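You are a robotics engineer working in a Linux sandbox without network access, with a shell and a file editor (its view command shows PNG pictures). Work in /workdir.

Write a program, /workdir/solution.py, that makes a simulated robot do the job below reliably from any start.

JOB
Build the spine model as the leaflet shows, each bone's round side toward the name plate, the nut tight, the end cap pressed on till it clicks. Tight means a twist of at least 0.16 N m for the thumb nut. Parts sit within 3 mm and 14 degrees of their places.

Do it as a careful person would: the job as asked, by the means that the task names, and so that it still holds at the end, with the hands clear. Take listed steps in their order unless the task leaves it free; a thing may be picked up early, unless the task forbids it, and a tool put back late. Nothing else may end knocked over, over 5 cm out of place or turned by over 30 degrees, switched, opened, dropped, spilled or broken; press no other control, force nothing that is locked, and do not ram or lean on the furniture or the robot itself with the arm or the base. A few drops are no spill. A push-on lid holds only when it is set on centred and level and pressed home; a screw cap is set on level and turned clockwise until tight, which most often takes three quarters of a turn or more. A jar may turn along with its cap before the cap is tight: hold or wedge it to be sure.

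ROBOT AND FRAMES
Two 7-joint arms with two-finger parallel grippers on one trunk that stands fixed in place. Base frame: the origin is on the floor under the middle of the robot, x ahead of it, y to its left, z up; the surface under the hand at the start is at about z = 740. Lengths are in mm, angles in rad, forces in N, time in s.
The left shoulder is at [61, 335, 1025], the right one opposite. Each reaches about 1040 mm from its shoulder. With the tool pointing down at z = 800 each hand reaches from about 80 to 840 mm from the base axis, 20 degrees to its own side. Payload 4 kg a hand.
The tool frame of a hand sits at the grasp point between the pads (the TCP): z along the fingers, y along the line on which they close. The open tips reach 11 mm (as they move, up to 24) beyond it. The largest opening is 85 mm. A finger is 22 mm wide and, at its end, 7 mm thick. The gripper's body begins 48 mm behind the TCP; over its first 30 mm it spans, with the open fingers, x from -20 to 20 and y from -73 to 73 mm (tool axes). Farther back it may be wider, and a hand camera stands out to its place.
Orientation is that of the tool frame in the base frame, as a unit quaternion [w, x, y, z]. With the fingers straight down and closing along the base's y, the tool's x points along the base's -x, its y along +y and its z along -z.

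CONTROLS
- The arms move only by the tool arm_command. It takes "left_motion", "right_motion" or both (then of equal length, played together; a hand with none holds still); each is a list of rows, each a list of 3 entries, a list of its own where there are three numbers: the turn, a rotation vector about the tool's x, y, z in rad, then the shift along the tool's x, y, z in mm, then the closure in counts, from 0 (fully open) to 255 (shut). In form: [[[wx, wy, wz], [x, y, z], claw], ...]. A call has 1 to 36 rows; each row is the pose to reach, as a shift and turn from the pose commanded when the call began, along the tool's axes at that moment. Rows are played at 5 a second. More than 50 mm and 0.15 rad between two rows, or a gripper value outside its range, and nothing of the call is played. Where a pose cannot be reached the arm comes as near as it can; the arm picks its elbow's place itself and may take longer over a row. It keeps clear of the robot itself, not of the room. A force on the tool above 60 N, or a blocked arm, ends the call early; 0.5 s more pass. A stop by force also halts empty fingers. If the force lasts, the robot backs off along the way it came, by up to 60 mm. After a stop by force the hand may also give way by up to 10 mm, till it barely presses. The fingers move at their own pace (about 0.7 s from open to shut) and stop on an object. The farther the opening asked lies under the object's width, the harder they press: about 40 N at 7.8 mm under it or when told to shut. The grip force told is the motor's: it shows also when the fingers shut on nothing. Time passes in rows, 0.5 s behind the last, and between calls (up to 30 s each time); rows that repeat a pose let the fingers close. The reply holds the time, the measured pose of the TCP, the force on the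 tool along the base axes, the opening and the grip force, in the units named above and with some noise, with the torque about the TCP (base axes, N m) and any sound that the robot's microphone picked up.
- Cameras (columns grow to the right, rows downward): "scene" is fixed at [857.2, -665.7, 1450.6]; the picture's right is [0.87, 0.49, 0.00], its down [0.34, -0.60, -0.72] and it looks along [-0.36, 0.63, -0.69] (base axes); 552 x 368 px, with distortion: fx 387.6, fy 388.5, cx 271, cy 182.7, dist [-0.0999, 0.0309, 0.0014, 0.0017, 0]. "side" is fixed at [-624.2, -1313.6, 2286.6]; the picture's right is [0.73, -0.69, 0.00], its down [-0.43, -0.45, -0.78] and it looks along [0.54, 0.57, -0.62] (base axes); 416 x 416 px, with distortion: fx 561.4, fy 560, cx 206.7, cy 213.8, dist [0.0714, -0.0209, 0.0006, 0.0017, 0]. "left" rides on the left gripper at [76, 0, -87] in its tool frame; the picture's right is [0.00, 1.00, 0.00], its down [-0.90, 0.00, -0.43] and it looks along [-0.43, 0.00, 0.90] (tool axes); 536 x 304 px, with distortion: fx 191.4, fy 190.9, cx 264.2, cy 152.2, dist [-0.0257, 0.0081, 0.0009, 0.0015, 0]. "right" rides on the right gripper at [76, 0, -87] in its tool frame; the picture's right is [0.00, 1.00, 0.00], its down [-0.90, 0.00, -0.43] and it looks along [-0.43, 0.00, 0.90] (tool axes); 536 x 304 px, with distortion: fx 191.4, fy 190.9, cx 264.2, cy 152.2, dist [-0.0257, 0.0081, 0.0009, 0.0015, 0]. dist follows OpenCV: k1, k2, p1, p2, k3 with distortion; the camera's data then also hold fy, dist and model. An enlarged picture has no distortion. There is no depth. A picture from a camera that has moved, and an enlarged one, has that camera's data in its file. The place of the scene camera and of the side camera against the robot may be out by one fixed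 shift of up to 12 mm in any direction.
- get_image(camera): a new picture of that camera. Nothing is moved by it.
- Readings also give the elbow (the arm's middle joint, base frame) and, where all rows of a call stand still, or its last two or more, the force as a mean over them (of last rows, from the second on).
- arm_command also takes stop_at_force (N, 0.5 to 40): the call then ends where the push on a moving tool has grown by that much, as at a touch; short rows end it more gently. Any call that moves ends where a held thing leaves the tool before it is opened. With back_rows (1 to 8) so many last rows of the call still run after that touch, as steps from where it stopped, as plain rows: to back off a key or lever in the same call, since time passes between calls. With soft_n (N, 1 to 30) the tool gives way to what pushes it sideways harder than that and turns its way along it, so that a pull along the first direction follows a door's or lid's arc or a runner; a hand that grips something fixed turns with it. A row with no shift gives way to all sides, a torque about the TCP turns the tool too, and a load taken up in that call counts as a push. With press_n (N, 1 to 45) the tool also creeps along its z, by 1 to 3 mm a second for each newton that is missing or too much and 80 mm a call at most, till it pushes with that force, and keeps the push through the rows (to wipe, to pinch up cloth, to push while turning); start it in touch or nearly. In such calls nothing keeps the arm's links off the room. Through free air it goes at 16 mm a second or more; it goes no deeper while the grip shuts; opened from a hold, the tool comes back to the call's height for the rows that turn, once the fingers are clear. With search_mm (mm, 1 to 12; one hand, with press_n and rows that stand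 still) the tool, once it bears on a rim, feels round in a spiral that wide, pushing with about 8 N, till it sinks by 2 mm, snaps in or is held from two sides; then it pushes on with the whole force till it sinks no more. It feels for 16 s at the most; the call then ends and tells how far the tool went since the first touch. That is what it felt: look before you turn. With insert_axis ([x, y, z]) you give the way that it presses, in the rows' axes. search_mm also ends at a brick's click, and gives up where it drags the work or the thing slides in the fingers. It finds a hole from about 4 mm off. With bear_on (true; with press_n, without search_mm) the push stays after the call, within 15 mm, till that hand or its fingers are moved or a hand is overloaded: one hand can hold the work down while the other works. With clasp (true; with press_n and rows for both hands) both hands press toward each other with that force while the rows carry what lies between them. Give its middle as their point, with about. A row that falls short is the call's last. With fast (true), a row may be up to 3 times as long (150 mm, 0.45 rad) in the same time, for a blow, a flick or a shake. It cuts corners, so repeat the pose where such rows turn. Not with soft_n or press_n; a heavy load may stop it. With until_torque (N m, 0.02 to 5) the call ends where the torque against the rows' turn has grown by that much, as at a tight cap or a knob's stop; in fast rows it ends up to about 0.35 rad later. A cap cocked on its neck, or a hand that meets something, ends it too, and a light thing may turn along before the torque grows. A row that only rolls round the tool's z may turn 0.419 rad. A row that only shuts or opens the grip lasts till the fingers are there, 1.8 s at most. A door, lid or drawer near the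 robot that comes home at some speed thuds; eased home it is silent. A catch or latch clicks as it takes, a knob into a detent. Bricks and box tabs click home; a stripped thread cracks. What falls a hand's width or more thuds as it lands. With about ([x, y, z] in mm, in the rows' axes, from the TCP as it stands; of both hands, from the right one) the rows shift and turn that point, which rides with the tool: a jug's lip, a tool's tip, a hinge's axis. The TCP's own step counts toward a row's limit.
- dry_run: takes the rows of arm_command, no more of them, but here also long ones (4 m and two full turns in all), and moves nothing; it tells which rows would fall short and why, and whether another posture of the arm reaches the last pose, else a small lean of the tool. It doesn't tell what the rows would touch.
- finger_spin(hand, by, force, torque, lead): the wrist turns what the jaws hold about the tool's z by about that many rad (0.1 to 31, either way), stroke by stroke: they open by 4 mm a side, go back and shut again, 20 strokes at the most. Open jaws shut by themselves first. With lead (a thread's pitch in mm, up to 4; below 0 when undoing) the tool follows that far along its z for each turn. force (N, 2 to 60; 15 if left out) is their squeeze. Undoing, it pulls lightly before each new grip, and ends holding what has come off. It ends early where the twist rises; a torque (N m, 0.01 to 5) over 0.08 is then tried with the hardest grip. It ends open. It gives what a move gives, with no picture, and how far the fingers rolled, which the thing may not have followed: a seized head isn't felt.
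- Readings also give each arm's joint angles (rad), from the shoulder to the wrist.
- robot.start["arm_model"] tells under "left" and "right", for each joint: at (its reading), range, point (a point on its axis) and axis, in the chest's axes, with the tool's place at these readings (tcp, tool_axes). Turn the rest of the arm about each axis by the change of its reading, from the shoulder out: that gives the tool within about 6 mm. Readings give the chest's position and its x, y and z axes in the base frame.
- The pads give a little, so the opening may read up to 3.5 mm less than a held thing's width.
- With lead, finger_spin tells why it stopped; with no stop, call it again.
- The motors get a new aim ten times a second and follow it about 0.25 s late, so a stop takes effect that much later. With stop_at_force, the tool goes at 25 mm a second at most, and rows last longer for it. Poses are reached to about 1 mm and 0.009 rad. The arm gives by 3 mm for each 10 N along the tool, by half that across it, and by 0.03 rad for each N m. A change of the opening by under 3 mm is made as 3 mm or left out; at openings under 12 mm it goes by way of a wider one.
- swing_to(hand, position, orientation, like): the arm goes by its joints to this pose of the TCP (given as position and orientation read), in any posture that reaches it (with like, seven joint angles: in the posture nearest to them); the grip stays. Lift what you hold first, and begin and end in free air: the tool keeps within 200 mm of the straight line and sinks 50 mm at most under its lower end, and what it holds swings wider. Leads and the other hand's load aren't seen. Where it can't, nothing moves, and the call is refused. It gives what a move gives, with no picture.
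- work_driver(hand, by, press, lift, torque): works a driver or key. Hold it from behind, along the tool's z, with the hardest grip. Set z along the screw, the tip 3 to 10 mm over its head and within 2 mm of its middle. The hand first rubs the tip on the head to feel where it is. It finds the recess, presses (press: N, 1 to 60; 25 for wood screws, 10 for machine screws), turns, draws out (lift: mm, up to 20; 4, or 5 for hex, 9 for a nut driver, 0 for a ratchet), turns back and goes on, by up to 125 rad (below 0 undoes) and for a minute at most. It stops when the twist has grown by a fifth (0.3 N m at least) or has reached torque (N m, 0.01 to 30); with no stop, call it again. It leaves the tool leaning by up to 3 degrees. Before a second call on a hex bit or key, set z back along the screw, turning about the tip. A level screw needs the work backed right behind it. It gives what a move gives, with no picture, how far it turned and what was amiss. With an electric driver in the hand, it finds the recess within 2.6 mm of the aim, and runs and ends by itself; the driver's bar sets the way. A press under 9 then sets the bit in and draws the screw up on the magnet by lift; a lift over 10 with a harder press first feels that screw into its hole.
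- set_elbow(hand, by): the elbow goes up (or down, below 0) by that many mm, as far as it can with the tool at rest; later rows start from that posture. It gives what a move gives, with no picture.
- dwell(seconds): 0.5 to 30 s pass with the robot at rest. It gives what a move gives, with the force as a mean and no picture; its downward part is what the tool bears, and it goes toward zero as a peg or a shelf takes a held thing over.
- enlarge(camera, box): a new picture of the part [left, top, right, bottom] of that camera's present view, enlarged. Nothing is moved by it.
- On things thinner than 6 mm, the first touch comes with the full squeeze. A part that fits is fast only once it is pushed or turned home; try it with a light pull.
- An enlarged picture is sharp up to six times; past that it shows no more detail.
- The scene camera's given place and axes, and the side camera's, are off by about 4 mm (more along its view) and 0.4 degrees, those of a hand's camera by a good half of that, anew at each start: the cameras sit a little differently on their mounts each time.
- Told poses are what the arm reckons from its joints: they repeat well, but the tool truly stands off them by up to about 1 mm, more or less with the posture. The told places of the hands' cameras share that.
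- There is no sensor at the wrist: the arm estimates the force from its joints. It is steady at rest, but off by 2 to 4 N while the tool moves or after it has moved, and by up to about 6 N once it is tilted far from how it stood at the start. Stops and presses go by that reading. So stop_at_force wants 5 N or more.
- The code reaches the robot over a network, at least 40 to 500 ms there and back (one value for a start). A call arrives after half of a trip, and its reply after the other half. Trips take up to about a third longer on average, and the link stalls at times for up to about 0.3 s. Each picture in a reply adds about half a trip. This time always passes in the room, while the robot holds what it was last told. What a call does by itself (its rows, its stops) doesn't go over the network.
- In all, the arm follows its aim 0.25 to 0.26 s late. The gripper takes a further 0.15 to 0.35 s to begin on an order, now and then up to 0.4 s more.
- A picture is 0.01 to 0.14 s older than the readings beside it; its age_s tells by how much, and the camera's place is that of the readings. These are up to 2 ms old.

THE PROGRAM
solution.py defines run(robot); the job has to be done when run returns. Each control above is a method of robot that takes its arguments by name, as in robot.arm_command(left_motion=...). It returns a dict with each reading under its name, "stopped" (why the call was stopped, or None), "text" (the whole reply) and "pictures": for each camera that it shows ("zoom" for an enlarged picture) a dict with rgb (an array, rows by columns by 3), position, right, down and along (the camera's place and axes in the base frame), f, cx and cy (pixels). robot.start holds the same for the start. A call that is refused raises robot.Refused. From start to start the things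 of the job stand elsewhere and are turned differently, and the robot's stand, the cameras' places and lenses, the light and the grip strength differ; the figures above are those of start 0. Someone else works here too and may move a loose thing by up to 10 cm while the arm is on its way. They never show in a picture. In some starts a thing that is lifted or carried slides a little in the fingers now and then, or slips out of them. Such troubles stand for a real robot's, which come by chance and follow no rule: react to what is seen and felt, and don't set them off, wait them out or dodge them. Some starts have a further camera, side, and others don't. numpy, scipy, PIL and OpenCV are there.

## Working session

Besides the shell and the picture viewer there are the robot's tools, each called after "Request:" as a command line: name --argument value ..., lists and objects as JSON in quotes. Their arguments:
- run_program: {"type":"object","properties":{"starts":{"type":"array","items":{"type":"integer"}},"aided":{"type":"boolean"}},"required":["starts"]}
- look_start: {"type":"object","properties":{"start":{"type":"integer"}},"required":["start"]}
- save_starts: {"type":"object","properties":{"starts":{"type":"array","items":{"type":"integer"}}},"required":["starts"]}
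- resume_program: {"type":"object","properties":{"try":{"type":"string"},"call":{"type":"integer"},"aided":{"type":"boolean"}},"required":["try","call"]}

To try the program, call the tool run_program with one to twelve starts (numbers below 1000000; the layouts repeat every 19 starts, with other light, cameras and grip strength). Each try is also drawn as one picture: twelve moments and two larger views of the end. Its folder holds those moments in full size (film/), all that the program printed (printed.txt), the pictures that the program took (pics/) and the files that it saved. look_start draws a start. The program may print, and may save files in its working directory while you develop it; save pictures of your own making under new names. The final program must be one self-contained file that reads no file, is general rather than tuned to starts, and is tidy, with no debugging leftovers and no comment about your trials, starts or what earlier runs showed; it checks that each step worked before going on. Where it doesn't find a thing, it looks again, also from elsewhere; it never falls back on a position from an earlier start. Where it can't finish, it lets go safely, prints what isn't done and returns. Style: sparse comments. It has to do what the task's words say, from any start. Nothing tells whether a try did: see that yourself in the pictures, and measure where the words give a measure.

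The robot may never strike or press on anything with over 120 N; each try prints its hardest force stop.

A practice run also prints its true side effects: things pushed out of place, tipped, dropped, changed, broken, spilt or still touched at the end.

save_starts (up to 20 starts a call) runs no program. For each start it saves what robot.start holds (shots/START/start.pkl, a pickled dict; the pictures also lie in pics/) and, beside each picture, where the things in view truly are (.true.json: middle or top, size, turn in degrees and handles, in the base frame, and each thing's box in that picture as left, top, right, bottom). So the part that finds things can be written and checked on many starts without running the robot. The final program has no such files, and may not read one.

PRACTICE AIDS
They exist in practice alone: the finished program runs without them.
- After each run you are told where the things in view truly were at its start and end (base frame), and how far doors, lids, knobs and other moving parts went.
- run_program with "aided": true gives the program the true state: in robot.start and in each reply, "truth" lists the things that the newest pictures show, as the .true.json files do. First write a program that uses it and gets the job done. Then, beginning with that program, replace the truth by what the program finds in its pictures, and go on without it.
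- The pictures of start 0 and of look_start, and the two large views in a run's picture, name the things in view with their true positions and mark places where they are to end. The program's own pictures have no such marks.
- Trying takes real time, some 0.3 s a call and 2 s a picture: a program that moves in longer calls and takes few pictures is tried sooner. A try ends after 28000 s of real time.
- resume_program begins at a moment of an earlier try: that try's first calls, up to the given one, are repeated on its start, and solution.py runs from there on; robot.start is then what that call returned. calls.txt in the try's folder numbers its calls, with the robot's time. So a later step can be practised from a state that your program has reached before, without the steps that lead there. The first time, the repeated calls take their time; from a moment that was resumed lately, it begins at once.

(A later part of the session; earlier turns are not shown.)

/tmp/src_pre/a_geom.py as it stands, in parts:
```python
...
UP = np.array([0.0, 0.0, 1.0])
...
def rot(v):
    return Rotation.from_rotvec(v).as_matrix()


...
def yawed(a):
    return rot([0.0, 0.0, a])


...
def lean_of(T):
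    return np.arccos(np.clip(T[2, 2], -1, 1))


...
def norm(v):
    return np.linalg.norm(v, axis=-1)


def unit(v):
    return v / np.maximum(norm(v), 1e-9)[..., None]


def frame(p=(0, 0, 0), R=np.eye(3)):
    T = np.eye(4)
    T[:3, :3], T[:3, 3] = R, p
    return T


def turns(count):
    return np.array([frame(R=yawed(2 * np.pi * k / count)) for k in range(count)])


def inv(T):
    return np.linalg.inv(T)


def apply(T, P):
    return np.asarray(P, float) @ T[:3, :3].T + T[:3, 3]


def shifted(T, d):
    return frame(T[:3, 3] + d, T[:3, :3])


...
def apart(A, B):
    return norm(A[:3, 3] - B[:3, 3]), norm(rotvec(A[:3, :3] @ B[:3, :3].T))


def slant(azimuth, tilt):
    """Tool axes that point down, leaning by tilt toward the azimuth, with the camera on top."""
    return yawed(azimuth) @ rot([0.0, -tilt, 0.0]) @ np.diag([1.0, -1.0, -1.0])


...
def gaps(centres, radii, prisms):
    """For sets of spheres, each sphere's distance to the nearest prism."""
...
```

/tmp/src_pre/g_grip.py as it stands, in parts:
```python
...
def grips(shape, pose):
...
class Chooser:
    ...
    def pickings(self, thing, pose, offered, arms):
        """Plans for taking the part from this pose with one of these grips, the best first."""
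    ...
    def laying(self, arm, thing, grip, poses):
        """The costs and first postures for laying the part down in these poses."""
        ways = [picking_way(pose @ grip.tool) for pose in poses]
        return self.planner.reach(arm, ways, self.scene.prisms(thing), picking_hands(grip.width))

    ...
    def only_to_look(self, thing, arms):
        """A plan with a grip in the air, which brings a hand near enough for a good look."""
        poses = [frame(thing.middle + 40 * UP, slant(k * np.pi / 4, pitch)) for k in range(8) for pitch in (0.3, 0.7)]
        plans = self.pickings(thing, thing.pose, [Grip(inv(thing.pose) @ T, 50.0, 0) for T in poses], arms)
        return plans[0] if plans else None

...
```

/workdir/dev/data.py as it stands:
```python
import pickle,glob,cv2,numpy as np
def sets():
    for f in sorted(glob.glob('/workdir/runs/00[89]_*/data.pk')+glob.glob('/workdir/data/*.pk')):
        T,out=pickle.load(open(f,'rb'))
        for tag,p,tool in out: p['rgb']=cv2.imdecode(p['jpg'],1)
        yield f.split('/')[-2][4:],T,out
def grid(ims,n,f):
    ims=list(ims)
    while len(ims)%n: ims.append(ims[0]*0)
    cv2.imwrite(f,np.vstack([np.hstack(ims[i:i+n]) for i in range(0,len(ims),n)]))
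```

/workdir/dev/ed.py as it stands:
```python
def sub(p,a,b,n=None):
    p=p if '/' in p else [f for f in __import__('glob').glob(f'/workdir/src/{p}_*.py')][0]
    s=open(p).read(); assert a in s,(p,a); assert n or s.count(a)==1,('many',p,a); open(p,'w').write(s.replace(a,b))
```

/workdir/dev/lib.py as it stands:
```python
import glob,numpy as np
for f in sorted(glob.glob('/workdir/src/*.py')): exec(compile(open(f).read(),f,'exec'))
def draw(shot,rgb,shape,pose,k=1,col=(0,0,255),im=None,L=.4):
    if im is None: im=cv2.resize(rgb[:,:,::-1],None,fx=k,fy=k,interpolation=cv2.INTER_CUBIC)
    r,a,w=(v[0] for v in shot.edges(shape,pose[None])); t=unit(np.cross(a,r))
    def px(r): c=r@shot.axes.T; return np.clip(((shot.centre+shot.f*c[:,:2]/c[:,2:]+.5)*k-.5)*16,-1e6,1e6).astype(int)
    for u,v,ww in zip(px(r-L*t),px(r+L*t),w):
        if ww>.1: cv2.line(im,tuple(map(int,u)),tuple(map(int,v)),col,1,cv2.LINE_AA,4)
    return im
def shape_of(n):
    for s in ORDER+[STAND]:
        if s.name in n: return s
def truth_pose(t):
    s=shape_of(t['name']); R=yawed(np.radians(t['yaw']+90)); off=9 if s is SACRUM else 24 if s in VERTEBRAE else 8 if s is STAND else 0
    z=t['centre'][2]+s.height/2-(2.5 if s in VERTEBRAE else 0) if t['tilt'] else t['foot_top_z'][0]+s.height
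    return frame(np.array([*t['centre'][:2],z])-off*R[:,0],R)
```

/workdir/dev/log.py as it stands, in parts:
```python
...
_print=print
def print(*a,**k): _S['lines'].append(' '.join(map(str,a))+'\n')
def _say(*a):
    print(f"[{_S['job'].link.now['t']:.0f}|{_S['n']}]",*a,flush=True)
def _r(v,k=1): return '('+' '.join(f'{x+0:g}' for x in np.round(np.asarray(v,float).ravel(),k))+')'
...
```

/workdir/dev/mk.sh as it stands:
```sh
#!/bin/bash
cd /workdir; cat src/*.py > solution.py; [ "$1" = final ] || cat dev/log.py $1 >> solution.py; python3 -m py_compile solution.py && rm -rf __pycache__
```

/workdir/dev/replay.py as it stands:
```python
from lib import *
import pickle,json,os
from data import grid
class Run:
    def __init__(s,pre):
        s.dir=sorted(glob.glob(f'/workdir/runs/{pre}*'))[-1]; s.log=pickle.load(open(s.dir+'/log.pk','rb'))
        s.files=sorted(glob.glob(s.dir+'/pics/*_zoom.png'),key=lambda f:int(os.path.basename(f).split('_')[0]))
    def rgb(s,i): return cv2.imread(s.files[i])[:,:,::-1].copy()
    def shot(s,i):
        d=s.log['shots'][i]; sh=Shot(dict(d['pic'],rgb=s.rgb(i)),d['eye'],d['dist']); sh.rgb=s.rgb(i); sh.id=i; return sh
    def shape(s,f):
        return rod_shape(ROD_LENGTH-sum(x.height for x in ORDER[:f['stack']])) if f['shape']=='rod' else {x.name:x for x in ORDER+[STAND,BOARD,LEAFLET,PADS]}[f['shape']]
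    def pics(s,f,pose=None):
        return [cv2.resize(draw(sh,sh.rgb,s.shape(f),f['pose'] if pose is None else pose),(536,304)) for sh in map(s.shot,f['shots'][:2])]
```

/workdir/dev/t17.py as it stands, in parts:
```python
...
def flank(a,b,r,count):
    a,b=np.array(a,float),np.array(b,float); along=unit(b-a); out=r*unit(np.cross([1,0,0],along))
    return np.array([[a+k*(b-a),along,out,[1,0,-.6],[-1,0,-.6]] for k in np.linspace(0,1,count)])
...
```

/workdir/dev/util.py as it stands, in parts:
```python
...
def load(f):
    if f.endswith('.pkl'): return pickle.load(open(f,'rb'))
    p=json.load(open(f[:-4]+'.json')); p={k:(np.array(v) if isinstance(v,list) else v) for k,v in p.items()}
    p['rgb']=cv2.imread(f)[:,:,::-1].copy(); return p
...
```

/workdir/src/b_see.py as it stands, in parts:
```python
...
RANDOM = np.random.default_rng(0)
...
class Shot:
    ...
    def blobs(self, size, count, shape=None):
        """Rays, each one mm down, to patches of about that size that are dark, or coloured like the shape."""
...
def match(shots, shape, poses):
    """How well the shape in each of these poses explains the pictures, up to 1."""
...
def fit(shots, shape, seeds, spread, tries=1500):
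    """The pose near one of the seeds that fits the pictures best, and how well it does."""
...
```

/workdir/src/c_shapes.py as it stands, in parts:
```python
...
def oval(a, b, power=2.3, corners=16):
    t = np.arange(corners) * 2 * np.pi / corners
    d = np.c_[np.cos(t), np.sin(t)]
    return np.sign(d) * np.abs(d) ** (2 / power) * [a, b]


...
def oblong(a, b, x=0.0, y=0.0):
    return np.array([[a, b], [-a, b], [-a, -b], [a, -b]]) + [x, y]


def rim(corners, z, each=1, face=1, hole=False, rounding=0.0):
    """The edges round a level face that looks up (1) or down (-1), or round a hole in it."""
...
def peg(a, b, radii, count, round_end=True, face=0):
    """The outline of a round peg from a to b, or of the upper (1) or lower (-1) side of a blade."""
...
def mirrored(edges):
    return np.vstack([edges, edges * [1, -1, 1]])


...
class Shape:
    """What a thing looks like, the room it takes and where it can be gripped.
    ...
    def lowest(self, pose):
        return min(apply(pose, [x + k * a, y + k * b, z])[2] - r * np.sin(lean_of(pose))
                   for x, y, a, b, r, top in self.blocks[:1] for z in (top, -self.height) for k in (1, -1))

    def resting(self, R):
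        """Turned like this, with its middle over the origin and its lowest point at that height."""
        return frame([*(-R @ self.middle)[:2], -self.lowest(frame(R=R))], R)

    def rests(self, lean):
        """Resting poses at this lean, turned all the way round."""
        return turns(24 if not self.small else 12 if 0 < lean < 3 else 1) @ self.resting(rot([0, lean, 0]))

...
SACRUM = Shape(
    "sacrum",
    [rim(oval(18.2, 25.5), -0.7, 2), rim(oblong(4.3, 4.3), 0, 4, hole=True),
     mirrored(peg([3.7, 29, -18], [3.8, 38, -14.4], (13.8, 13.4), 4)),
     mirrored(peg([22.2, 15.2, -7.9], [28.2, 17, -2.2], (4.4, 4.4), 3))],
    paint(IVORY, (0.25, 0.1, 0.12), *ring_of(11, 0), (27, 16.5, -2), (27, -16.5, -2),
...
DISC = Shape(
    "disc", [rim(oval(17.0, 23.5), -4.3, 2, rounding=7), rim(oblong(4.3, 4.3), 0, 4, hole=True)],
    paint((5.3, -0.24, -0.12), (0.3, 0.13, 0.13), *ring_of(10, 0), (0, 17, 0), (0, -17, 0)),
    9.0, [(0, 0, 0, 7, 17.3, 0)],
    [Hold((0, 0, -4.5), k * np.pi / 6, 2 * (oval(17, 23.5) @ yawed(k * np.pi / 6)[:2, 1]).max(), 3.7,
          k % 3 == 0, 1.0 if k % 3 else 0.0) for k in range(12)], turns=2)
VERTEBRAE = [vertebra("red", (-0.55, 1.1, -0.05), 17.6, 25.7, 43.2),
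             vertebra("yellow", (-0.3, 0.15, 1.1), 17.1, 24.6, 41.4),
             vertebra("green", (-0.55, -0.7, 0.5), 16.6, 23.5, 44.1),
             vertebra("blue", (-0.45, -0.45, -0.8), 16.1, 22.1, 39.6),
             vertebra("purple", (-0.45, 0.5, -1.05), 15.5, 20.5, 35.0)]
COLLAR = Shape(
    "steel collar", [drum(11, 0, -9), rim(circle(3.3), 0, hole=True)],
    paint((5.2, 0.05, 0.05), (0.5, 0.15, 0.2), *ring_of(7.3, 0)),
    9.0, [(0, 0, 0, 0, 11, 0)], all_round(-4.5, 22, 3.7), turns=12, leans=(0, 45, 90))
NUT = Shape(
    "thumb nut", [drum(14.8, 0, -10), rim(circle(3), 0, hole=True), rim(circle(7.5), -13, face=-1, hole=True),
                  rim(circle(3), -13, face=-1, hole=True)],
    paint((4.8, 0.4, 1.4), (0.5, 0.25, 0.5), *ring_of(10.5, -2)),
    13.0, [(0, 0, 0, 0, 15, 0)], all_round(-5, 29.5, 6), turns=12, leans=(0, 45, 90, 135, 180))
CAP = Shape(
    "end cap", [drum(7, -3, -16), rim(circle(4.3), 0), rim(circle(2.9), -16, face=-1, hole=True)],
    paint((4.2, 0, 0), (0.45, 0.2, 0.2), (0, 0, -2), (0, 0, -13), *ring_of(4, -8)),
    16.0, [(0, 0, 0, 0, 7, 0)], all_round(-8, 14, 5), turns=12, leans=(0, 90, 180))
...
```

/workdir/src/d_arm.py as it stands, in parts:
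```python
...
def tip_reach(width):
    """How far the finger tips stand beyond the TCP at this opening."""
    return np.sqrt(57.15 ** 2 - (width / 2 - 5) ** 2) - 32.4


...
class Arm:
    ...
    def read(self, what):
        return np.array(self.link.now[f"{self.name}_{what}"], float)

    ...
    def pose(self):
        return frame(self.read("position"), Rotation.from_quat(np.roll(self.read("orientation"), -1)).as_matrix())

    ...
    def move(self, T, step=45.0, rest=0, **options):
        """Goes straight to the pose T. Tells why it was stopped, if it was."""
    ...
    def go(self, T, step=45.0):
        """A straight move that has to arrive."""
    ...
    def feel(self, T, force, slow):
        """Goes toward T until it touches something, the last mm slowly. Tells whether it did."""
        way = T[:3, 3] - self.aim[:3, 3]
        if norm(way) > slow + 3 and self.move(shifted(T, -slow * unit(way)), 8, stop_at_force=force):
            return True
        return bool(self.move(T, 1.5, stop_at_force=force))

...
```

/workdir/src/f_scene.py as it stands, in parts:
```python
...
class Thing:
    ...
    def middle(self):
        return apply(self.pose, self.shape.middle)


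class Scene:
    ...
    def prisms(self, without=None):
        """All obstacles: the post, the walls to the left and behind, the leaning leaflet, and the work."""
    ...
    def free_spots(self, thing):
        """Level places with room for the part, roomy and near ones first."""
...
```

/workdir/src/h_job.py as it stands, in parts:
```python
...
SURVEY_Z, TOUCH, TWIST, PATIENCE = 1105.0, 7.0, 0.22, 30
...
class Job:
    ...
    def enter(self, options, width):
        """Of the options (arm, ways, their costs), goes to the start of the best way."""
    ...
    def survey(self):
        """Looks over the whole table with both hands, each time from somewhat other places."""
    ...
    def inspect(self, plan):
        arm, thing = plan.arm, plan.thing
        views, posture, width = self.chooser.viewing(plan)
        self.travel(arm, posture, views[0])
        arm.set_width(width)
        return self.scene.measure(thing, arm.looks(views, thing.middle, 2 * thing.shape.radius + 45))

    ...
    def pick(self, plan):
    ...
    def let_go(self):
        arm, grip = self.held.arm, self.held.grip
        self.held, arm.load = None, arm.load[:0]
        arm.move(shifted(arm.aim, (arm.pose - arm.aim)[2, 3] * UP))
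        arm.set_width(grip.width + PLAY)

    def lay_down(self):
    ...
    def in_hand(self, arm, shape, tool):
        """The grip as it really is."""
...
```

View /workdir/pics/p.png

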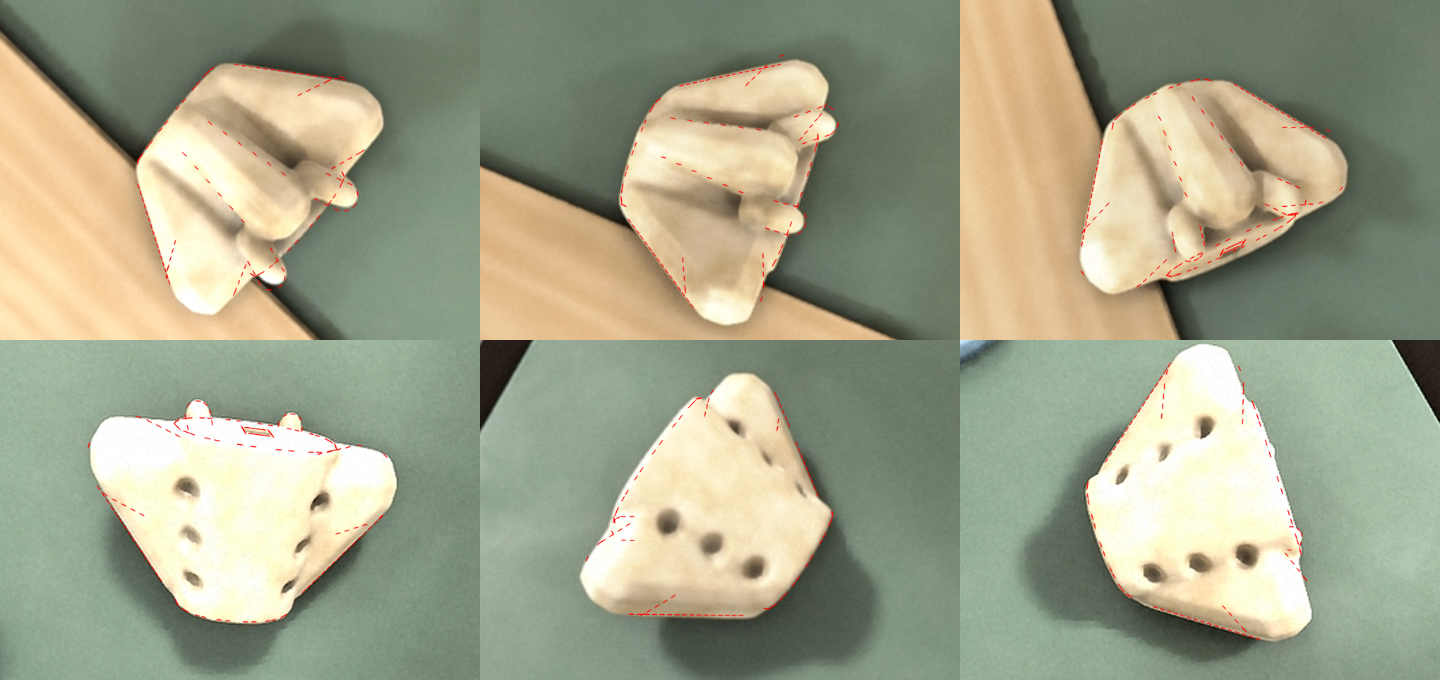

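```bash
cd /workdir && cat > /tmp/e1.py <<'EOF'
import sys; sys.path.insert(0,'dev')
from ed import sub
sub('c','''# The middle between the pads, the approach, the width, how far the tips go below that middle,
# whether the hand may slant much, and how much worse than the best hold this is.
Hold = namedtuple("Hold", "middle azimuth width depth slants cost", defaults=[True, 0.0])
''','''# The middle between the pads, the line on which they close, the width, how far the tips go past that middle,
# whether the hand may slant much, how much worse than the best hold this is, and the side that has to be up.
Hold = namedtuple("Hold", "middle across width depth slants cost side", defaults=[True, 0.0, None])
''')
sub('c','''def drum(radius''','''def flank(a, b, radius, count):
    """A rounded edge from a to b, seen from before or behind."""
    along = unit(np.subtract(b, a))
    return np.array([[p, along, radius * np.cross([1, 0, 0], along), [1, 0, -0.6], [-1, 0, -0.6]]
                     for p in np.linspace(a, b, count)])


def drum(radius''')
sub('c','''    def lowest(self, pose):
''','''    def lowest(self, pose):
        if self.core:
            level = np.sqrt(np.maximum(0, 1 - (self.tangents @ pose[2, :3]) ** 2))
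            return (apply(pose, self.points)[:, 2] - level * norm(self.bulges)).min()
''')
sub('c','''    holds = [Hold((0, 0, z), azimuth, 2 * b - 0.6, depth, azimuth == 0, cost + azimuth / 4)
             for z, depth, cost in ((-12, 11, 0), (-6, 5, 1.4)) for azimuth in (0, np.pi)]''',
'''    holds = [Hold((0, 0, z), (0, way, 0), 2 * b - 0.6, depth, way > 0, cost + 0.8 * (way < 0))
             for z, depth, cost in ((-12, 11, 0), (-6, 5, 1.4)) for way in (1, -1)]''')
sub('c','''    return [Hold((0, 0, z), azimuth, width, depth) for azimuth in np.arange(24) * np.pi / 12]''',
'''    return [Hold((0, 0, z), across, width, depth) for across in turns(24)[:, :3, 1]]''')
sub('c','''     mirrored(peg([22.2, 15.2, -7.9], [28.2, 17, -2.2], (4.4, 4.4), 3))],''',
'''     mirrored(peg([22.2, 15.2, -7.9], [28.2, 17, -2.2], (4.4, 4.4), 3)),
     mirrored(flank([1.5, 41.2, -18], [1.5, 20, -49.4], 8, 10)), rim(oval(13.3, 20.7) - [3.3, 0], -59.5, 1, -1),
     peg([20.3, 0, -20], [16, 0, -48], (10.3, 6.4), 3, False)],''')
sub('c','''    [Hold((4, 35 * wing, -17), way * np.pi / 2, 29.6, 12, way != wing)
     for wing in (-1, 1) for way in (-1, 1)])''',
'''    [Hold((4, 35 * wing, -17), (way, 0, 0), 29.6, 12, way == wing) for wing in (-1, 1) for way in (-1, 1)],
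    leans=(0, 75, -93), core=(17, 32, 31))''')
sub('c','''    [Hold((0, 0, -4.5), k * np.pi / 6, 2 * (oval(17, 23.5) @ yawed(k * np.pi / 6)[:2, 1]).max(), 3.7,
          k % 3 == 0, 1.0 if k % 3 else 0.0) for k in range(12)], turns=2)''',
'''    [Hold((0, 0, -4.5), across, 2 * (oval(17, 23.5) @ across[:2]).max(), 3.7, k % 3 == 0, 1.0 if k % 3 else 0.0)
     for k, across in enumerate(turns(12)[:, :3, 1])], turns=2)''')
sub('g','''        across = yawed(hold.azimuth)[:, 1]
        askew = abs(pose[2, :3] @ across)
        if askew > 0.5:
            continue
''','''        across = np.array(hold.across)
        askew = abs(pose[2, :3] @ across)
        if askew > 0.5 or hold.side and pose[2, :3] @ hold.side < 0.7:
            continue
''')
sub('f','''            rests = np.vstack([shape.rests(lean) for lean in shape.leans])''','''            rests = np.vstack([shape.rests(lean) for lean in shape.leans[:None if shape.small else 1]])''')
sub('f','''shape.leans if shape.small else ()''','''shape.leans if shape.small or lean_of(thing.pose) > 0.5 else ()''')
EOF
python3 /tmp/e1.py && cat > dev/t18.py <<'EOF'
from replay import *
import sys
for s in [SACRUM,*VERTEBRAE]: print(s.name[:3],round(s.lowest(np.eye(4)),2),[round(s.lowest(frame(R=rot([0,l,0]))),1) for l in np.radians([75,-93,180])])
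res={}
for pre in sorted(glob.glob('runs/031*')):
    r=Run(os.path.basename(pre))
    for f in r.log['fits']:
        if f['shape']=='sacrum' and (np.max(f['spread'][3:5])==0):
            sh=[r.shot(i) for i in f['shots']]
            g=fit(sh,SACRUM,f['seeds'],f['spread'])
            res.setdefault(f['who'],[]).append(f"{f['score']*100:.0f}/{f['snug']*100:.0f}>{g.score*100:.0f}/{g.snug*100:.0f}({apart(g.pose,f['pose'])[0]:.1f})")
for k,v in res.items(): print(k,' '.join(v))
EOF
export OMP_NUM_THREADS=1 OPENBLAS_NUM_THREADS=1; dev/py dev/t18.py
```

```text
sac -59.5 [np.float64(-35.0), np.float64(-17.7), np.float64(-2.2)]
red -25.0 [np.float64(-65.7), np.float64(-17.1), np.float64(-4.6)]
yel -25.0 [np.float64(-65.2), np.float64(-16.6), np.float64(-4.6)]
gre -25.0 [np.float64(-64.7), np.float64(-16.1), np.float64(-4.6)]
blu -25.0 [np.float64(-64.2), np.float64(-15.7), np.float64(-4.6)]
pur -25.0 [np.float64(-63.6), np.float64(-15.1), np.float64(-4.6)]
measure 59/61>58/59(0.1) 56/54>55/52(0.1) 62/65>62/64(0.0) 65/62>64/60(0.0) 64/62>65/62(0.1) 55/63>55/61(0.0) 56/57>55/58(0.0) 59/61>58/61(0.0) 53/59>53/57(0.0) 64/61>64/62(0.0) 63/61>63/60(0.0) 63/58>63/59(0.0) 55/56>54/56(0.1) 60/60>58/59(0.0) 60/63>60/63(0.0) 65/66>65/67(0.0) 62/63>60/60(0.1) 63/63>63/63(0.0) 67/60>67/59(0.0)
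pick 59/69>58/69(0.1) 39/53>38/56(0.3) 59/72>58/71(0.1) 42/55>41/53(0.3) 60/69>59/68(0.0) 21/59>21/59(0.1) 56/63>53/63(0.1) 53/61>52/62(0.1) 53/64>51/63(0.1) 59/62>57/60(0.0) 65/69>64/68(0.1) 65/71>63/69(0.1) 38/55>39/62(0.1) 60/66>58/62(0.2) 62/67>60/67(0.0) 63/70>61/69(0.1) 38/56>38/59(0.3) 57/67>56/67(0.1) 64/69>63/67(0.1)
in_hand 59/69>58/68(0.0) 59/66>58/67(0.1) 62/68>61/67(0.1) 59/63>56/62(0.0) 56/61>55/59(0.2) 54/62>52/58(0.1) 60/67>59/67(0.0) 60/67>59/66(0.1) 37/55>36/53(0.1) 37/53>36/53(0.2) 38/55>37/55(0.1) 57/63>54/59(0.1) 58/68>57/65(0.1) 61/68>59/67(0.0) 59/66>58/66(0.1)
mount 40/49>43/50(0.1) 42/53>40/53(0.1) 42/52>41/53(0.1) 35/53>33/48(0.5) 38/46>36/46(0.3) 37/54>35/47(0.2) 39/47>37/47(0.1) 35/57>35/56(0.1) 42/49>41/50(0.1) 44/49>42/50(0.2) 41/57>40/57(0.0)
```

```bash
cd /workdir && cat > dev/exp1.py <<'EOF'


# ---- hold experiments on the sacrum, drag experiments
def _run(robot):
    job=Job(robot); sc=job.scene; ch=job.chooser
    for arm in job.arms:
        arm.move(shifted(arm.pose, max(0, SURVEY_Z - arm.pose[2, 3]) * UP)); arm.resting = arm.joints
    job.survey()
    def truth(name):
        return [x for c in('scene',) for x in robot.get_image(camera=c)['truth'] if name in x['name']][0]
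    t=[t for t in sc.loose if t.shape is SACRUM][0]
    WING=SACRUM.holds
    ENDS=[Hold((-3,y,-29.75),(0,0,w),59.5,8) for y in(-7,7) for w in(1,-1)]
    CREST=[Hold((22,0,-24),(0,w,0),20.5,3.5) for w in(1,-1)]
    PEGS=[Hold((26,0,-4),(0,w,0),41.5,6) for w in(1,-1)]
    FLANKS=[Hold((0,0,-57),(0,w,0),66,6) for w in(1,-1)]
    REST=dict(up=[np.eye(3)],flank=[rot([s*np.radians(56),0,0]) for s in(1,-1)],back=[rot([0,np.radians(75),0])],front=[rot([0,np.radians(-93),0])])
    def look():
        x=truth('sacrum'); plan=ch.only_to_look(t,job.arms)
        if norm((np.array(x['centre'])-t.middle)[:2])>12 or abs(x['tilt']-np.degrees(lean_of(t.pose)))>15:
            t.pose=shifted(SACRUM.resting(rot([0,1.3,0])),[*x['centre'][:2],sc.level(x['centre'])[0]]); plan=ch.only_to_look(t,job.arms)
        ok=job.inspect(plan); u=t.pose[2,:3]
        state='up' if u[2]>.9 else 'front' if u[0]>.7 else 'back' if u[0]<-.7 else 'flank'
        _print('  now',state,ok,'tilt',x['tilt'],'up',_r(u,2),'mid',_r(t.middle),'low',round(SACRUM.lowest(t.pose),1)); _say('STATE',state); return state
    def regrip(name,holds,to):
        SACRUM.holds=holds
        plans=ch.pickings(t,t.pose,[g for g in grips(SACRUM,t.pose)],job.arms); SACRUM.holds=WING
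        far=Thing(SACRUM,shifted(t.pose,[480-t.pose[0,3],0,0])); sc.loose.remove(t); spots=sc.free_spots(far)[:3]; sc.loose.append(t)
        best=None
        for spot in spots:
            poses=[frame(spot)@turn@SACRUM.resting(R) for R in REST[to] for turn in turns(8)]
            for plan in plans:
                if max((P@plan.grip.tool)[2,2]<-.4 for P in poses):
                    c,q=ch.laying(plan.arm,t,plan.grip,poses); c=c+plan.cost
                    if c.min()<(best[0] if best else np.inf): best=(c.min(),plan._replace(aside=poses[c.argmin()]))
            if best: break
        _print(name,'->',to,len(plans),best and _r(best[1].grip.tool[:3,2],2))
        if not best: return look()
        try:
            job.pick(best[1]); arm=job.held.arm; _print('  width',arm.width,arm.read('gripper_force'))
            g=inv(job.in_hand(arm,SACRUM,best[1].grip.tool))@np.eye(4); _print('  moved in hand',_r(apart(inv(g),best[1].grip.tool),2))
            job.lay_down()
        except Trouble as e:
            _print('  trouble',e,[a.width for a in job.arms])
            if job.held:
                try: job.lay_down() if job.holding else job.let_go()
                except Trouble as e: _print('  trouble',e); job.let_go()
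            if t not in sc.loose: sc.loose.append(t)
        return look()
    state=look(); todo=dict(up=[('wing',WING,'flank'),('crest',CREST,'front'),('pegs',PEGS,'front'),('wing',WING,'flank')],flank=[('ends',ENDS,'back'),('ends',ENDS,'front'),('wing',WING,'up')],
        back=[('flanks',FLANKS,'up'),('ends',ENDS,'flank'),('ends',ENDS,'flank')],front=[('crest',CREST,'up'),('pegs',PEGS,'up'),('ends',ENDS,'flank')])
    for k in range(11):
        if not todo[state]: break
        state=regrip(*todo[state].pop(0))
    for shape in (NUT,COLLAR,DISC,VERTEBRAE[0],CAP):
        for t in sorted([t for t in sc.loose if t.shape is shape],key=lambda t:t.middle[0])[:1]:
            try:
                job.inspect(ch.only_to_look(t,job.arms)); a=t.middle; top=np.r_[t.pose[:3,3]]; options=[]
                others=[p for p in sc.prisms(t) if p[-1]>shape.lowest(t.pose)+2]
                ds=turns(12)[:,:3,0]*45; room=[min(gaps(a+d*k-100*UP,shape.radius,others) for k in(.3,.6,1)) for d in ds]; d=ds[np.argmax(room)]
                ways=[]
                for k in range(8):
                    R=slant(k*np.pi/4,.5); T=frame(top,R)@frame([0,0,-tip_reach(0)]); T=shifted(T,8*np.sin(.5)*UP+[*(R[:2,0]*7)*1,0])
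                    ways.append([shifted(T,40*UP),shifted(T,6*UP),shifted(T,6*UP+d)])
                arm,way=job.enter([(arm,ways,0) for arm in job.arms],0)
                hit=arm.feel(shifted(way[1],-14*UP),6,16); z=arm.pose[2,3]-way[1][2,3]; f=arm.read('contact_force')
                st=arm.move(shifted(arm.aim,d),5,stop_at_force=20); f2=arm.read('contact_force'); arm.go(shifted(arm.aim,40*UP))
                t.pose=shifted(t.pose,d); ok=job.inspect(ch.only_to_look(t,job.arms))
                _print('drag',shape.name[:5],hit,round(z,1),f,f2,st,'asked',_r(d),'got',ok,_r(t.middle-a))
            except Trouble as e: _print('drag trouble',shape.name,e)
EOF
dev/mk.sh dev/exp1.py
```

```text
(no output)
```

Request:
run_program --starts '[2,13]' --aided true

```text
start 2: the program ran to its end; ended at 484 s after 295 calls; force stops 0; side effects: none; picture: runs/033_start2/film.png
truly, at the start (base frame, mm): sacrum middle [677.0, -237.0, 780.0], turned -82.0 degrees; spinal disc middle [580.0, 33.0, 753.0], turned -92.0 degrees; red-tipped vertebra middle [722.0, 46.0, 764.0], turned 129.0 degrees; spinal disc middle [433.0, -304.0, 744.0], turned 173.0 degrees; yellow-tipped vertebra middle [707.0, -375.0, 764.0], turned 121.0 degrees; spinal disc middle [336.0, -418.0, 744.0], turned -109.0 degrees; green-tipped vertebra middle [449.0, 189.0, 761.0], turned 179.0 degrees; spinal disc middle [558.0, -204.0, 753.0], turned 130.0 degrees; blue-tipped vertebra middle [398.0, 92.0, 755.0], turned 93.0 degrees; spinal disc middle [565.0, -300.0, 753.0], turned -81.0 degrees; purple-tipped vertebra middle [681.0, 220.0, 764.0], turned 176.0 degrees; spinal disc middle [549.0, -399.0, 753.0], turned 56.0 degrees; steel collar middle [695.0,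 -51.0, 753.0], turned 147.0 degrees; thumb nut middle [754.0, -196.0, 755.0], turned 107.0 degrees; end cap middle [752.0, -69.0, 757.0], turned 147.0 degrees; spine stand middle [560.0, -83.0, 892.0], turned -90.0 degrees
truly, at the end (base frame, mm): sacrum middle [437.0, -178.0, 769.0], turned 148.0 degrees; spinal disc middle [580.0, 33.0, 753.0], turned -92.0 degrees; red-tipped vertebra middle [718.0, 54.0, 764.0], turned 129.0 degrees; spinal disc middle [433.0, -304.0, 744.0], turned 173.0 degrees; yellow-tipped vertebra middle [707.0, -375.0, 764.0], turned 121.0 degrees; spinal disc middle [331.0, -418.0, 744.0], turned -109.0 degrees; green-tipped vertebra middle [449.0, 189.0, 761.0], turned 179.0 degrees; spinal disc middle [558.0, -204.0, 753.0], turned 130.0 degrees; blue-tipped vertebra middle [398.0, 92.0, 755.0], turned 93.0 degrees; spinal disc middle [565.0, -300.0, 753.0], turned -81.0 degrees; purple-tipped vertebra middle [681.0, 220.0, 764.0], turned 176.0 degrees; spinal disc middle [549.0, -399.0, 753.0], turned 56.0 degrees; steel collar middle [689.0, -60.0, 753.0], turned 147.0 degrees; thumb nut middle [755.0, -196.0, 755.0], turned 107.0 degrees; end cap middle [753.0, -94.0, 756.0], turned 174.0 degrees; spine board middle [610.0, -83.0, 750.0], turned -90.0 degrees
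  now up True tilt 0 up (0 0 1) mid (677 -236.6 778.7) low 749.0
wing -> flank 48 (0 0.26 -0.97)
  width 29.6 22.7
  moved in hand (0.83 0.01)
  now front True tilt 90 up (0.99 0.11 -0.06) mid (289.8 -183.9 767.4) low 740.5
crest -> up 30 (-0.66 0 -0.75)
  trouble the sacrum is not between the fingers [30.7, 39.2]
  now front True tilt 90 up (1 0.08 -0.06) mid (290.1 -184.2 768.4) low 741.5
pegs -> up 38 (-0.89 0 -0.45)
  width 42.9 20.7
  moved in hand (0.27 0)
  now up True tilt 0 up (0 0 1) mid (399.6 -171.1 769.8) low 740.0
crest -> front 32 None
  now up True tilt 0 up (0 0 1) mid (399.4 -171.3 769.8) low 740.0
pegs -> front 28 None
  now up True tilt 0 up (0 0 1) mid (399.5 -171.3 769.8) low 740.0
wing -> flank 60 (0 0.26 -0.97)
  width 29.6 22.8
  moved in hand (0.48 0)
  now front True tilt 89 up (0.99 0.08 -0.08) mid (402.4 -244 768.7) low 741.1
ends -> flank 72 (-0.82 -0.57 0)
  width 62.2 22.7
  moved in hand (1.3 0)
  trouble swing_to was refused: it found no way there; nothing moved [62.2, 39.2]
  trouble swing_to was refused: it found no way there; nothing moved
  now back True tilt 83 up (-0.96 -0.28 0.1) mid (439.1 -179.4 766.4) low 740.0
flanks -> up 38 None
  now back True tilt 83 up (-0.95 -0.29 0.1) mid (439.1 -179.7 766.6) low 740.0
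ends -> flank 60 (0.85 0.53 0)
  trouble the fingers did not close properly on the sacrum [85.1, 69.9]
  now front True tilt 83 up (0.94 0.34 0.02) mid (434.6 -179.1 772.4) low 743.6
drag thumb True -5.5 [0.  2.  1.3] [-0.5  1.6  1.4] None asked (39 -22.5 0) got False (39 -22.5 0)
drag steel True -5.7 [0.7 1.2 1.7] [0.6 1.5 0.8] None asked (-22.5 -39 0) got False (-22.5 -39 0)
drag disc True -5.5 [1.7 0.5 2.1] [2.2 0.4 1. ] None asked (-45 0 0) got False (-45 0 0)
drag red-t True -5.5 [-0.2 -1.4  1.2] [ 0.5 -2.1 -0.1] None asked (-22.5 39 0) got False (-22.5 39 0)
drag end c True -5.7 [ 0.4 -1.   0.1] [ 0.  -1.5 -0.4] None asked (0 -45 0) got False (0 -45 0)
calls 295 cpu 73 troubles 0 | [483|295]   <genexpr> end ca 0.22/0.43 d (3.1 5.5 -1.5) (7 -8 0) # 70

start 13: the program ran to its end; ended at 370 s after 240 calls; force stops 0; side effects: none; picture: runs/033_start13/film.png
truly, at the start (base frame, mm): sacrum middle [740.0, -256.0, 780.0], turned 114.0 degrees; spinal disc middle [416.0, -139.0, 744.0], turned 123.0 degrees; red-tipped vertebra middle [639.0, 59.0, 764.0], turned -86.0 degrees; spinal disc middle [495.0, -350.0, 753.0], turned -97.0 degrees; yellow-tipped vertebra middle [754.0, -415.0, 764.0], turned -125.0 degrees; spinal disc middle [458.0, -468.0, 753.0], turned 20.0 degrees; green-tipped vertebra middle [485.0, 149.0, 764.0], turned 169.0 degrees; spinal disc middle [605.0, -262.0, 753.0], turned 103.0 degrees; blue-tipped vertebra middle [455.0, 19.0, 762.0], turned -101.0 degrees; spinal disc middle [565.0, -350.0, 753.0], turned -81.0 degrees; purple-tipped vertebra middle [738.0, 64.0, 764.0], turned 177.0 degrees; spinal disc middle [524.0, -451.0, 753.0], turned -5.0 degrees; steel collar middle [659.0, -254.0, 753.0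], turned -97.0 degrees; thumb nut middle [757.0, -139.0, 755.0], turned -30.0 degrees; end cap middle [759.0, -90.0, 757.0], turned -141.0 degrees; spine stand middle [560.0, -133.0, 892.0], turned -90.0 degrees
truly, at the end (base frame, mm): sacrum middle [346.0, -257.0, 762.0], turned 88.0 degrees; spinal disc middle [405.0, -132.0, 744.0], turned 123.0 degrees; red-tipped vertebra middle [606.0, 59.0, 764.0], turned -86.0 degrees; spinal disc middle [495.0, -350.0, 753.0], turned -97.0 degrees; yellow-tipped vertebra middle [754.0, -415.0, 764.0], turned -125.0 degrees; spinal disc middle [458.0, -468.0, 753.0], turned 20.0 degrees; green-tipped vertebra middle [485.0, 149.0, 764.0], turned 169.0 degrees; spinal disc middle [605.0, -262.0, 753.0], turned 103.0 degrees; blue-tipped vertebra middle [455.0, 19.0, 762.0], turned -101.0 degrees; spinal disc middle [565.0, -350.0, 753.0], turned -81.0 degrees; purple-tipped vertebra middle [738.0, 64.0, 764.0], turned 176.0 degrees; spinal disc middle [524.0, -451.0, 753.0], turned -5.0 degrees; steel collar middle [660.0, -254.0, 753.0], turned -97.0 degrees; thumb nut middle [757.0, -142.0, 755.0], turned -30.0 degrees; end cap middle [758.0, -91.0, 757.0], turned -141.0 degrees; spine board middle [610.0, -133.0, 750.0], turned -90.0 degrees
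  now up True tilt 0 up (0 0 1) mid (740 -255.8 778.7) low 749.0
wing -> flank 34 (0 0.26 -0.97)
  width 29.6 32.8
  moved in hand (0.71 0.02)
  now back False tilt 89 up (-0.96 0 0.27) mid (353 -211 760.2) low 740.0
flanks -> up 20 None
  now back False tilt 90 up (-0.96 0 0.27) mid (356 -215 760.2) low 740.0
ends -> flank 54 (0.71 -0.71 0)
  trouble the sacrum is not between the fingers [85.2, 70.0]
  now front True tilt 90 up (1 -0.01 -0.06) mid (354.4 -215.1 769) low 742.2
crest -> up 12 None
  now front True tilt 90 up (1 -0.01 -0.03) mid (354.5 -215 769) low 743.0
pegs -> up 20 None
  now front True tilt 90 up (1 0 -0.03) mid (354.3 -215 769.4) low 743.5
ends -> flank 80 (-0.7 0.71 0)
  width 62.4 41.0
  moved in hand (1.85 0.03)
  now back True tilt 74 up (-0.98 -0.13 -0.17) mid (342 -257.4 771.7) low 740.0
ends -> flank 56 (0.79 0.61 0)
  trouble the fingers did not close properly on the sacrum [85.2, 70.0]
  now back True tilt 74 up (-0.91 -0.3 0.29) mid (347.7 -257.2 762.4) low 741.7
drag thumb True -4.9 [-1.2  0.7  1.7] [-0.5  1.2  0.7] None asked (0 -45 0) got False (0 -45 0)
drag steel True -5.1 [-2.3  1.6  1.4] [-2.   1.6  3.2] None asked (45 0 0) got False (45 0 0)
drag disc True -5.0 [-1.2  0.  -0.6] [ 0.7 -0.6 -1.9] None asked (-39 22.5 0) got True (-12.9 8.7 0)
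drag red-t True -5.0 [-1.  -0.1  1.4] [ 1.3 -0.9 -0.4] None asked (-45 0 0) got True (-33.5 0.4 0)
drag end c True -5.0 [-0.4 -0.5  2.6] [0.4 1.  1.6] None asked (-39 -22.5 0) got False (-39 -22.5 0)
calls 240 cpu 69 troubles 0 | [370|240]   <genexpr> end ca 0.05/0.31 d (3.2 -11.1 -0.9) (2 -8 0) # 62
```

```bash
cd /workdir && export OMP_NUM_THREADS=1 OPENBLAS_NUM_THREADS=1; cat > dev/t19.py <<'EOF'
from replay import *
ims=[]; sets=[]
for pre in ('033_start2','033_start13'):
    r=Run(pre); by={}
    for f in r.log['fits']:
        if f['shape']=='sacrum' and len(f['shots'])==2 and lean_of(f['pose'])>.9:
            k=tuple(f['shots'])
            if k not in by or f['score']+f['snug']>by[k]['score']+by[k]['snug']: by[k]=f
    for k,f in by.items():
        im=r.pics(f)[0][:,90:-90]; cv2.putText(im,f"{pre[-2:]} {k} {f['score']:.2f}/{f['snug']:.2f}",(4,16),0,.55,(255,0,0),2); ims.append(im); sets.append((pre,k,f['pose']))
pickle.dump(sets,open('/tmp/sets.pk','wb')); grid(ims,4,'pics/p.png')
EOF
dev/py dev/t19.py
```

```text
(no output)
```

View /workdir/pics/p.png

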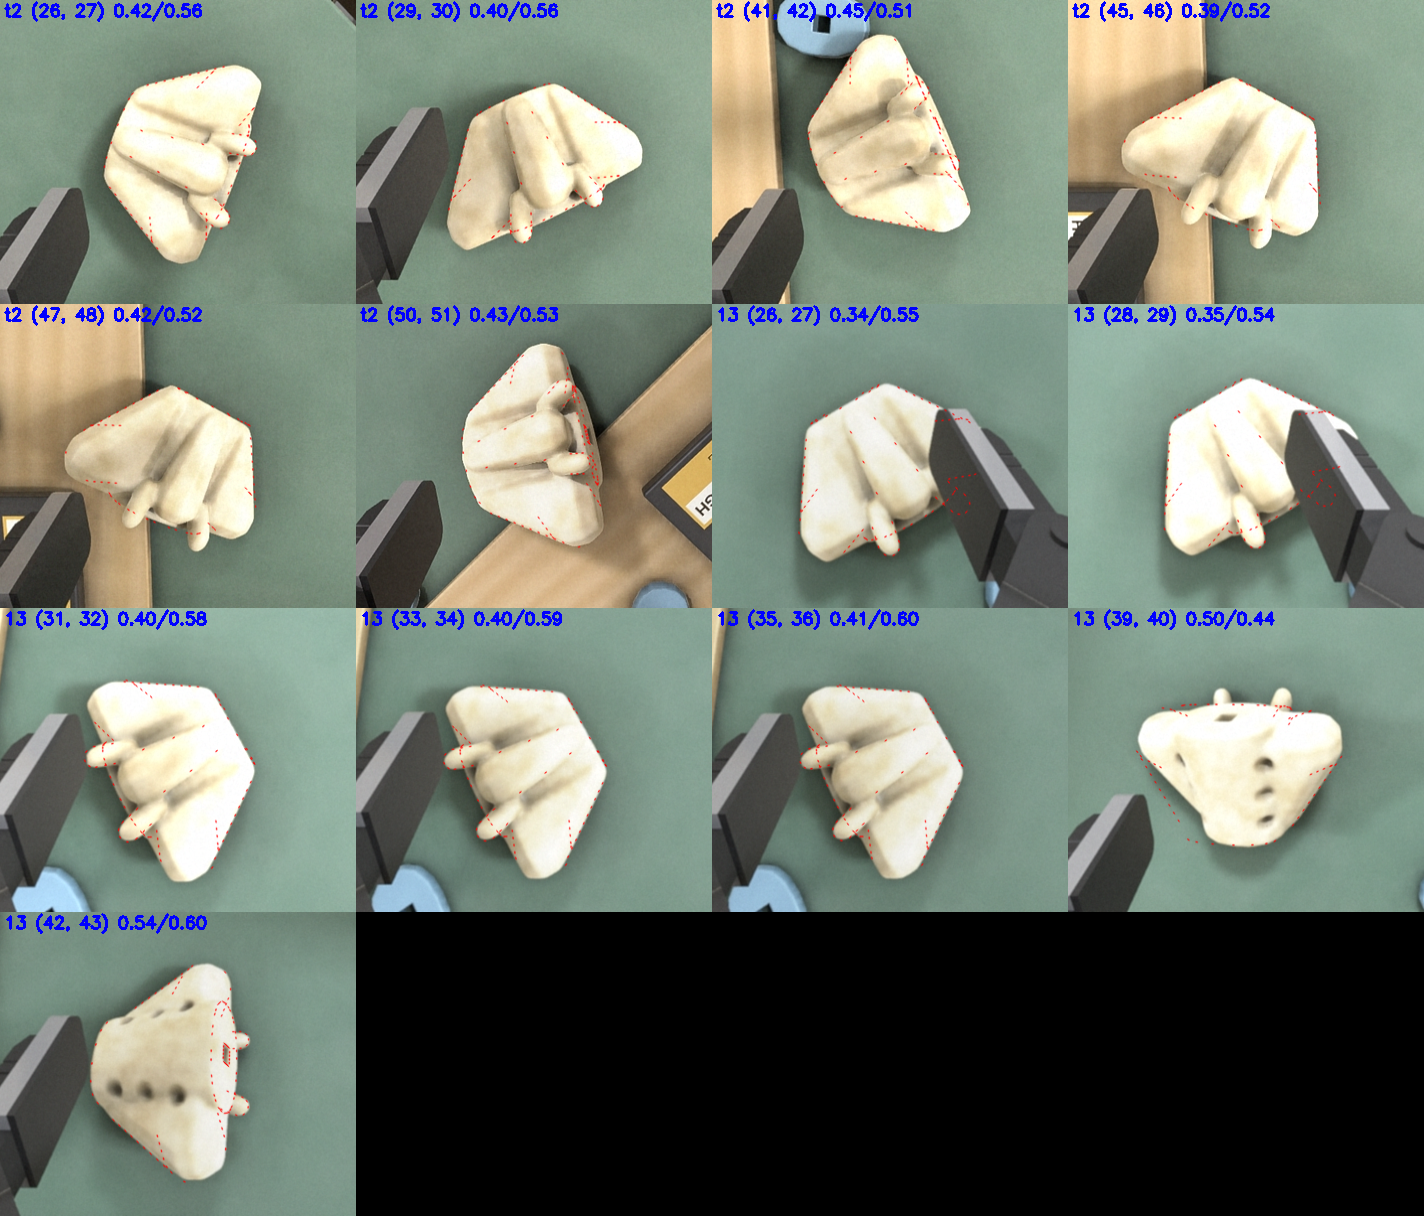

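```bash
cd /workdir && export OMP_NUM_THREADS=1 OPENBLAS_NUM_THREADS=1; cat > dev/t20.py <<'EOF'
from replay import *
from scipy.optimize import least_squares
b=Run('032_start63'); r=Run('033_start13'); P=pickle.load(open('/tmp/sac2.pk','rb')); S=pickle.load(open('/tmp/sets.pk','rb'))
sets=[([b.shot(i) for i in (29,30,31)],P[1]),([r.shot(i) for i in (42,43)],S[-1][2])]
rays=[]
for sh,q in sets:
    q=fit(sh,SACRUM,q,[1,1,1,.03,.03,.03]).pose; print(q[2,:3].round(2))
    for s in sh:
        for d in s.blobs(6,10):
            e=apply(inv(q),s.eye); v=q[:3,:3].T@d; p=e+v*(-12-e[0])/v[0]
            if 10<abs(p[1])<28 and -56<p[2]<-12: m=[1,np.sign(p[1]),1]; rays.append((e*m,unit(v)*m,p*m))
for lo,hi in((-28,-12),(-41,-28),(-56,-41)):
    R=[x for x in rays if lo<x[2][2]<hi]
    o=least_squares(lambda p:np.concatenate([np.cross(p-e,v) for e,v,_ in R]),[-12,20,lo/2+hi/2],loss='soft_l1'); print(len(R),o.x.round(1),np.abs(o.fun).mean().round(2))
EOF
dev/py dev/t20.py
```

```text
[-0.96  0.15  0.24]
[-0.91 -0.29  0.29]
8 [-11.2  20.8 -16.8] 0.31
4 [-12.2  18.2 -31.4] 0.21
5 [-20.9  18.5 -44.6] 0.82
```

```bash
cd /workdir && export OMP_NUM_THREADS=1 OPENBLAS_NUM_THREADS=1; cat > dev/t21.py <<'EOF'
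from replay import *
import sys
def flank(corners, radius):
    return np.array([[a + k * (b - a), unit(b - a), radius * np.cross([1, 0, 0], unit(b - a)), [1, 0, -0.6], [-1, 0, -0.6]]
                     for a, b in zip(np.array(corners), corners[1:]) for k in np.linspace(0, 1, int(norm(b - a) / 3) + 4)[1:-1]])
def pit(centre, radius):
    return np.array([[np.r_[0, p] + centre, unit(np.r_[0, -p[1], p[0]]), [0, 0, 0], [-1, .5, -.2], [-1, -.1, .4]] for p in oval(radius, radius, 2, 6)])
def make(p):
    return Shape('s',[rim(oval(18.2, 25.5), -0.7, 2), rim(oblong(4.3, 4.3), 0, 4, hole=True),
     mirrored(peg([3.7, 29, -18], [3.8, 38, -14.4], (13.8, 13.4), 4)),
     mirrored(peg([22.2, 15.2, -7.9], [28.2, 17, -2.2], (4.4, 4.4), 3)),
     mirrored(flank([[p[0],p[1],p[2]],[p[3],p[4],p[5]],[p[3],p[6],p[7]],[p[3],p[8],p[9]]],8)),rim(oval(13.3, 20.7) - [3.3, 0], -59.5, 1, -1),
     peg([20.3, 0, -20], [16, 0, -48], (10.3, 6.4), 5, False),
     *(mirrored(pit(c,p[16]*.25)) for c in np.linspace(p[10:13],p[13:16],3))],height=59.5,core=(17,32,31),blocks=SACRUM.blocks)
p=np.array([1.5,20,-49.4,3,41.8,-17.5,42.5,-12,37,-8.7,-11.2,20.8,-16.8,-13,15.8,-45.6,11.])
if __name__=='__main__':
    a,b=Run('032_start74'),Run('032_start63'); P=pickle.load(open('/tmp/sac2.pk','rb')); S=pickle.load(open('/tmp/sets.pk','rb')); R={k:Run(k) for k in('033_start2','033_start13')}
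    sets=[[a.shot(i) for i in (41,42,43,44)],[b.shot(i) for i in (29,30,31)]]; M=make(p)
    for k in (0,2,3,5,8,11,12):
        pre,ids,q=S[k]; sh=[R[pre].shot(i) for i in ids]; rs=M.rests(np.radians(75 if k>10 else -93)); rs[:,:3,3]=apply(q,M.middle)-rs[:,:3,:3]@M.middle
        f=max((fit(sh,M,fit(sh,M,rs,[6,6,4,.2,.2,.12],4000).pose,[3,3,3,.1,.1,.1]) for _ in range(3)),key=lambda f:f.score); sets.append(sh); P.append(f.pose); print(k,round(f.score,2),f.pose[2,:3].round(2),M.lowest(f.pose).round(1))
    def sc(p,P): S=make(p); return np.mean([match(s,S,q[None])[0] for s,q in zip(sets,P)])
    for it in range(3):
        P=[fit(s,make(p),q,[1,1,1,.03,.03,.03],800).pose for s,q in zip(sets,P)]; best=sc(p,P)
        for k in range(400):
            q=p+RANDOM.normal(size=len(p))*(RANDOM.random(len(p))<.2)*(1.5 if it<2 else .7)
            if min(norm(q[4:6]-q[6:8]),norm(q[6:8]-q[8:10]))<4: continue
            v=sc(q,P)
            if v>best: p,best=q,v
        print(round(best,3),p.round(1).tolist())
    M=make(p); ims=[]
    for sh,q in zip(sets,P):
        print('up',q[2,:3].round(2),M.lowest(q).round(1),match(sh,M,q[None]).round(2)); s=sh[0]; ims+=[cv2.resize(draw(s,s.rgb,M,q,2,L=.8)[40:-40,190:-190],(400,305))]
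    grid(ims,3,'pics/p.png'); pickle.dump(P,open('/tmp/sac3.pk','wb'))
EOF
time dev/py dev/t21.py
```

```text
0 0.4 [ 1.    0.01 -0.02] 740.5
2 0.36 [1.   0.01 0.02] 742.5
3 0.35 [0.95 0.31 0.09] 743.9
5 0.37 [0.88 0.45 0.12] 739.9
8 0.38 [0.95 0.31 0.07] 740.5
11 0.35 [-0.9  -0.31  0.31] 741.4
12 0.41 [-0.9  -0.33  0.29] 741.9
0.514 [8.6, 24.1, -43.6, 11.8, 30.9, -11.4, 41.2, -11.1, 37.9, -13.7, -10.5, 21.3, -16.5, -11.8, 16.5, -46.3, 12.6]
0.556 [14.4, 26.5, -41.4, 11.2, 27.2, -10.9, 42.2, -11.8, 41.5, -19.7, -9.5, 21.2, -16.6, -10.8, 16.4, -47.0, 12.0]
0.57 [15.3, 26.5, -41.4, 11.2, 27.2, -10.9, 42.2, -11.4, 41.7, -17.8, -10.2, 20.8, -16.9, -10.5, 16.4, -46.7, 13.3]
up [ 0.99  0.11 -0.01] 740.3 [0.58]
up [-0.95  0.17  0.25] 741.7 [0.57]
up [ 1.    0.06 -0.02] 738.8 [0.6]
up [ 1.    0.06 -0.  ] 740.1 [0.61]
up [0.95 0.3  0.06] 745.2 [0.52]
up [0.92 0.37 0.12] 742.9 [0.6]
up [0.99 0.11 0.01] 744.0 [0.59]
up [-0.89 -0.32  0.31] 736.6 [0.49]
up [-0.9  -0.33  0.29] 737.1 [0.56]
real	0m48.950s
user	0m47.288s
sys	0m0.938s
```

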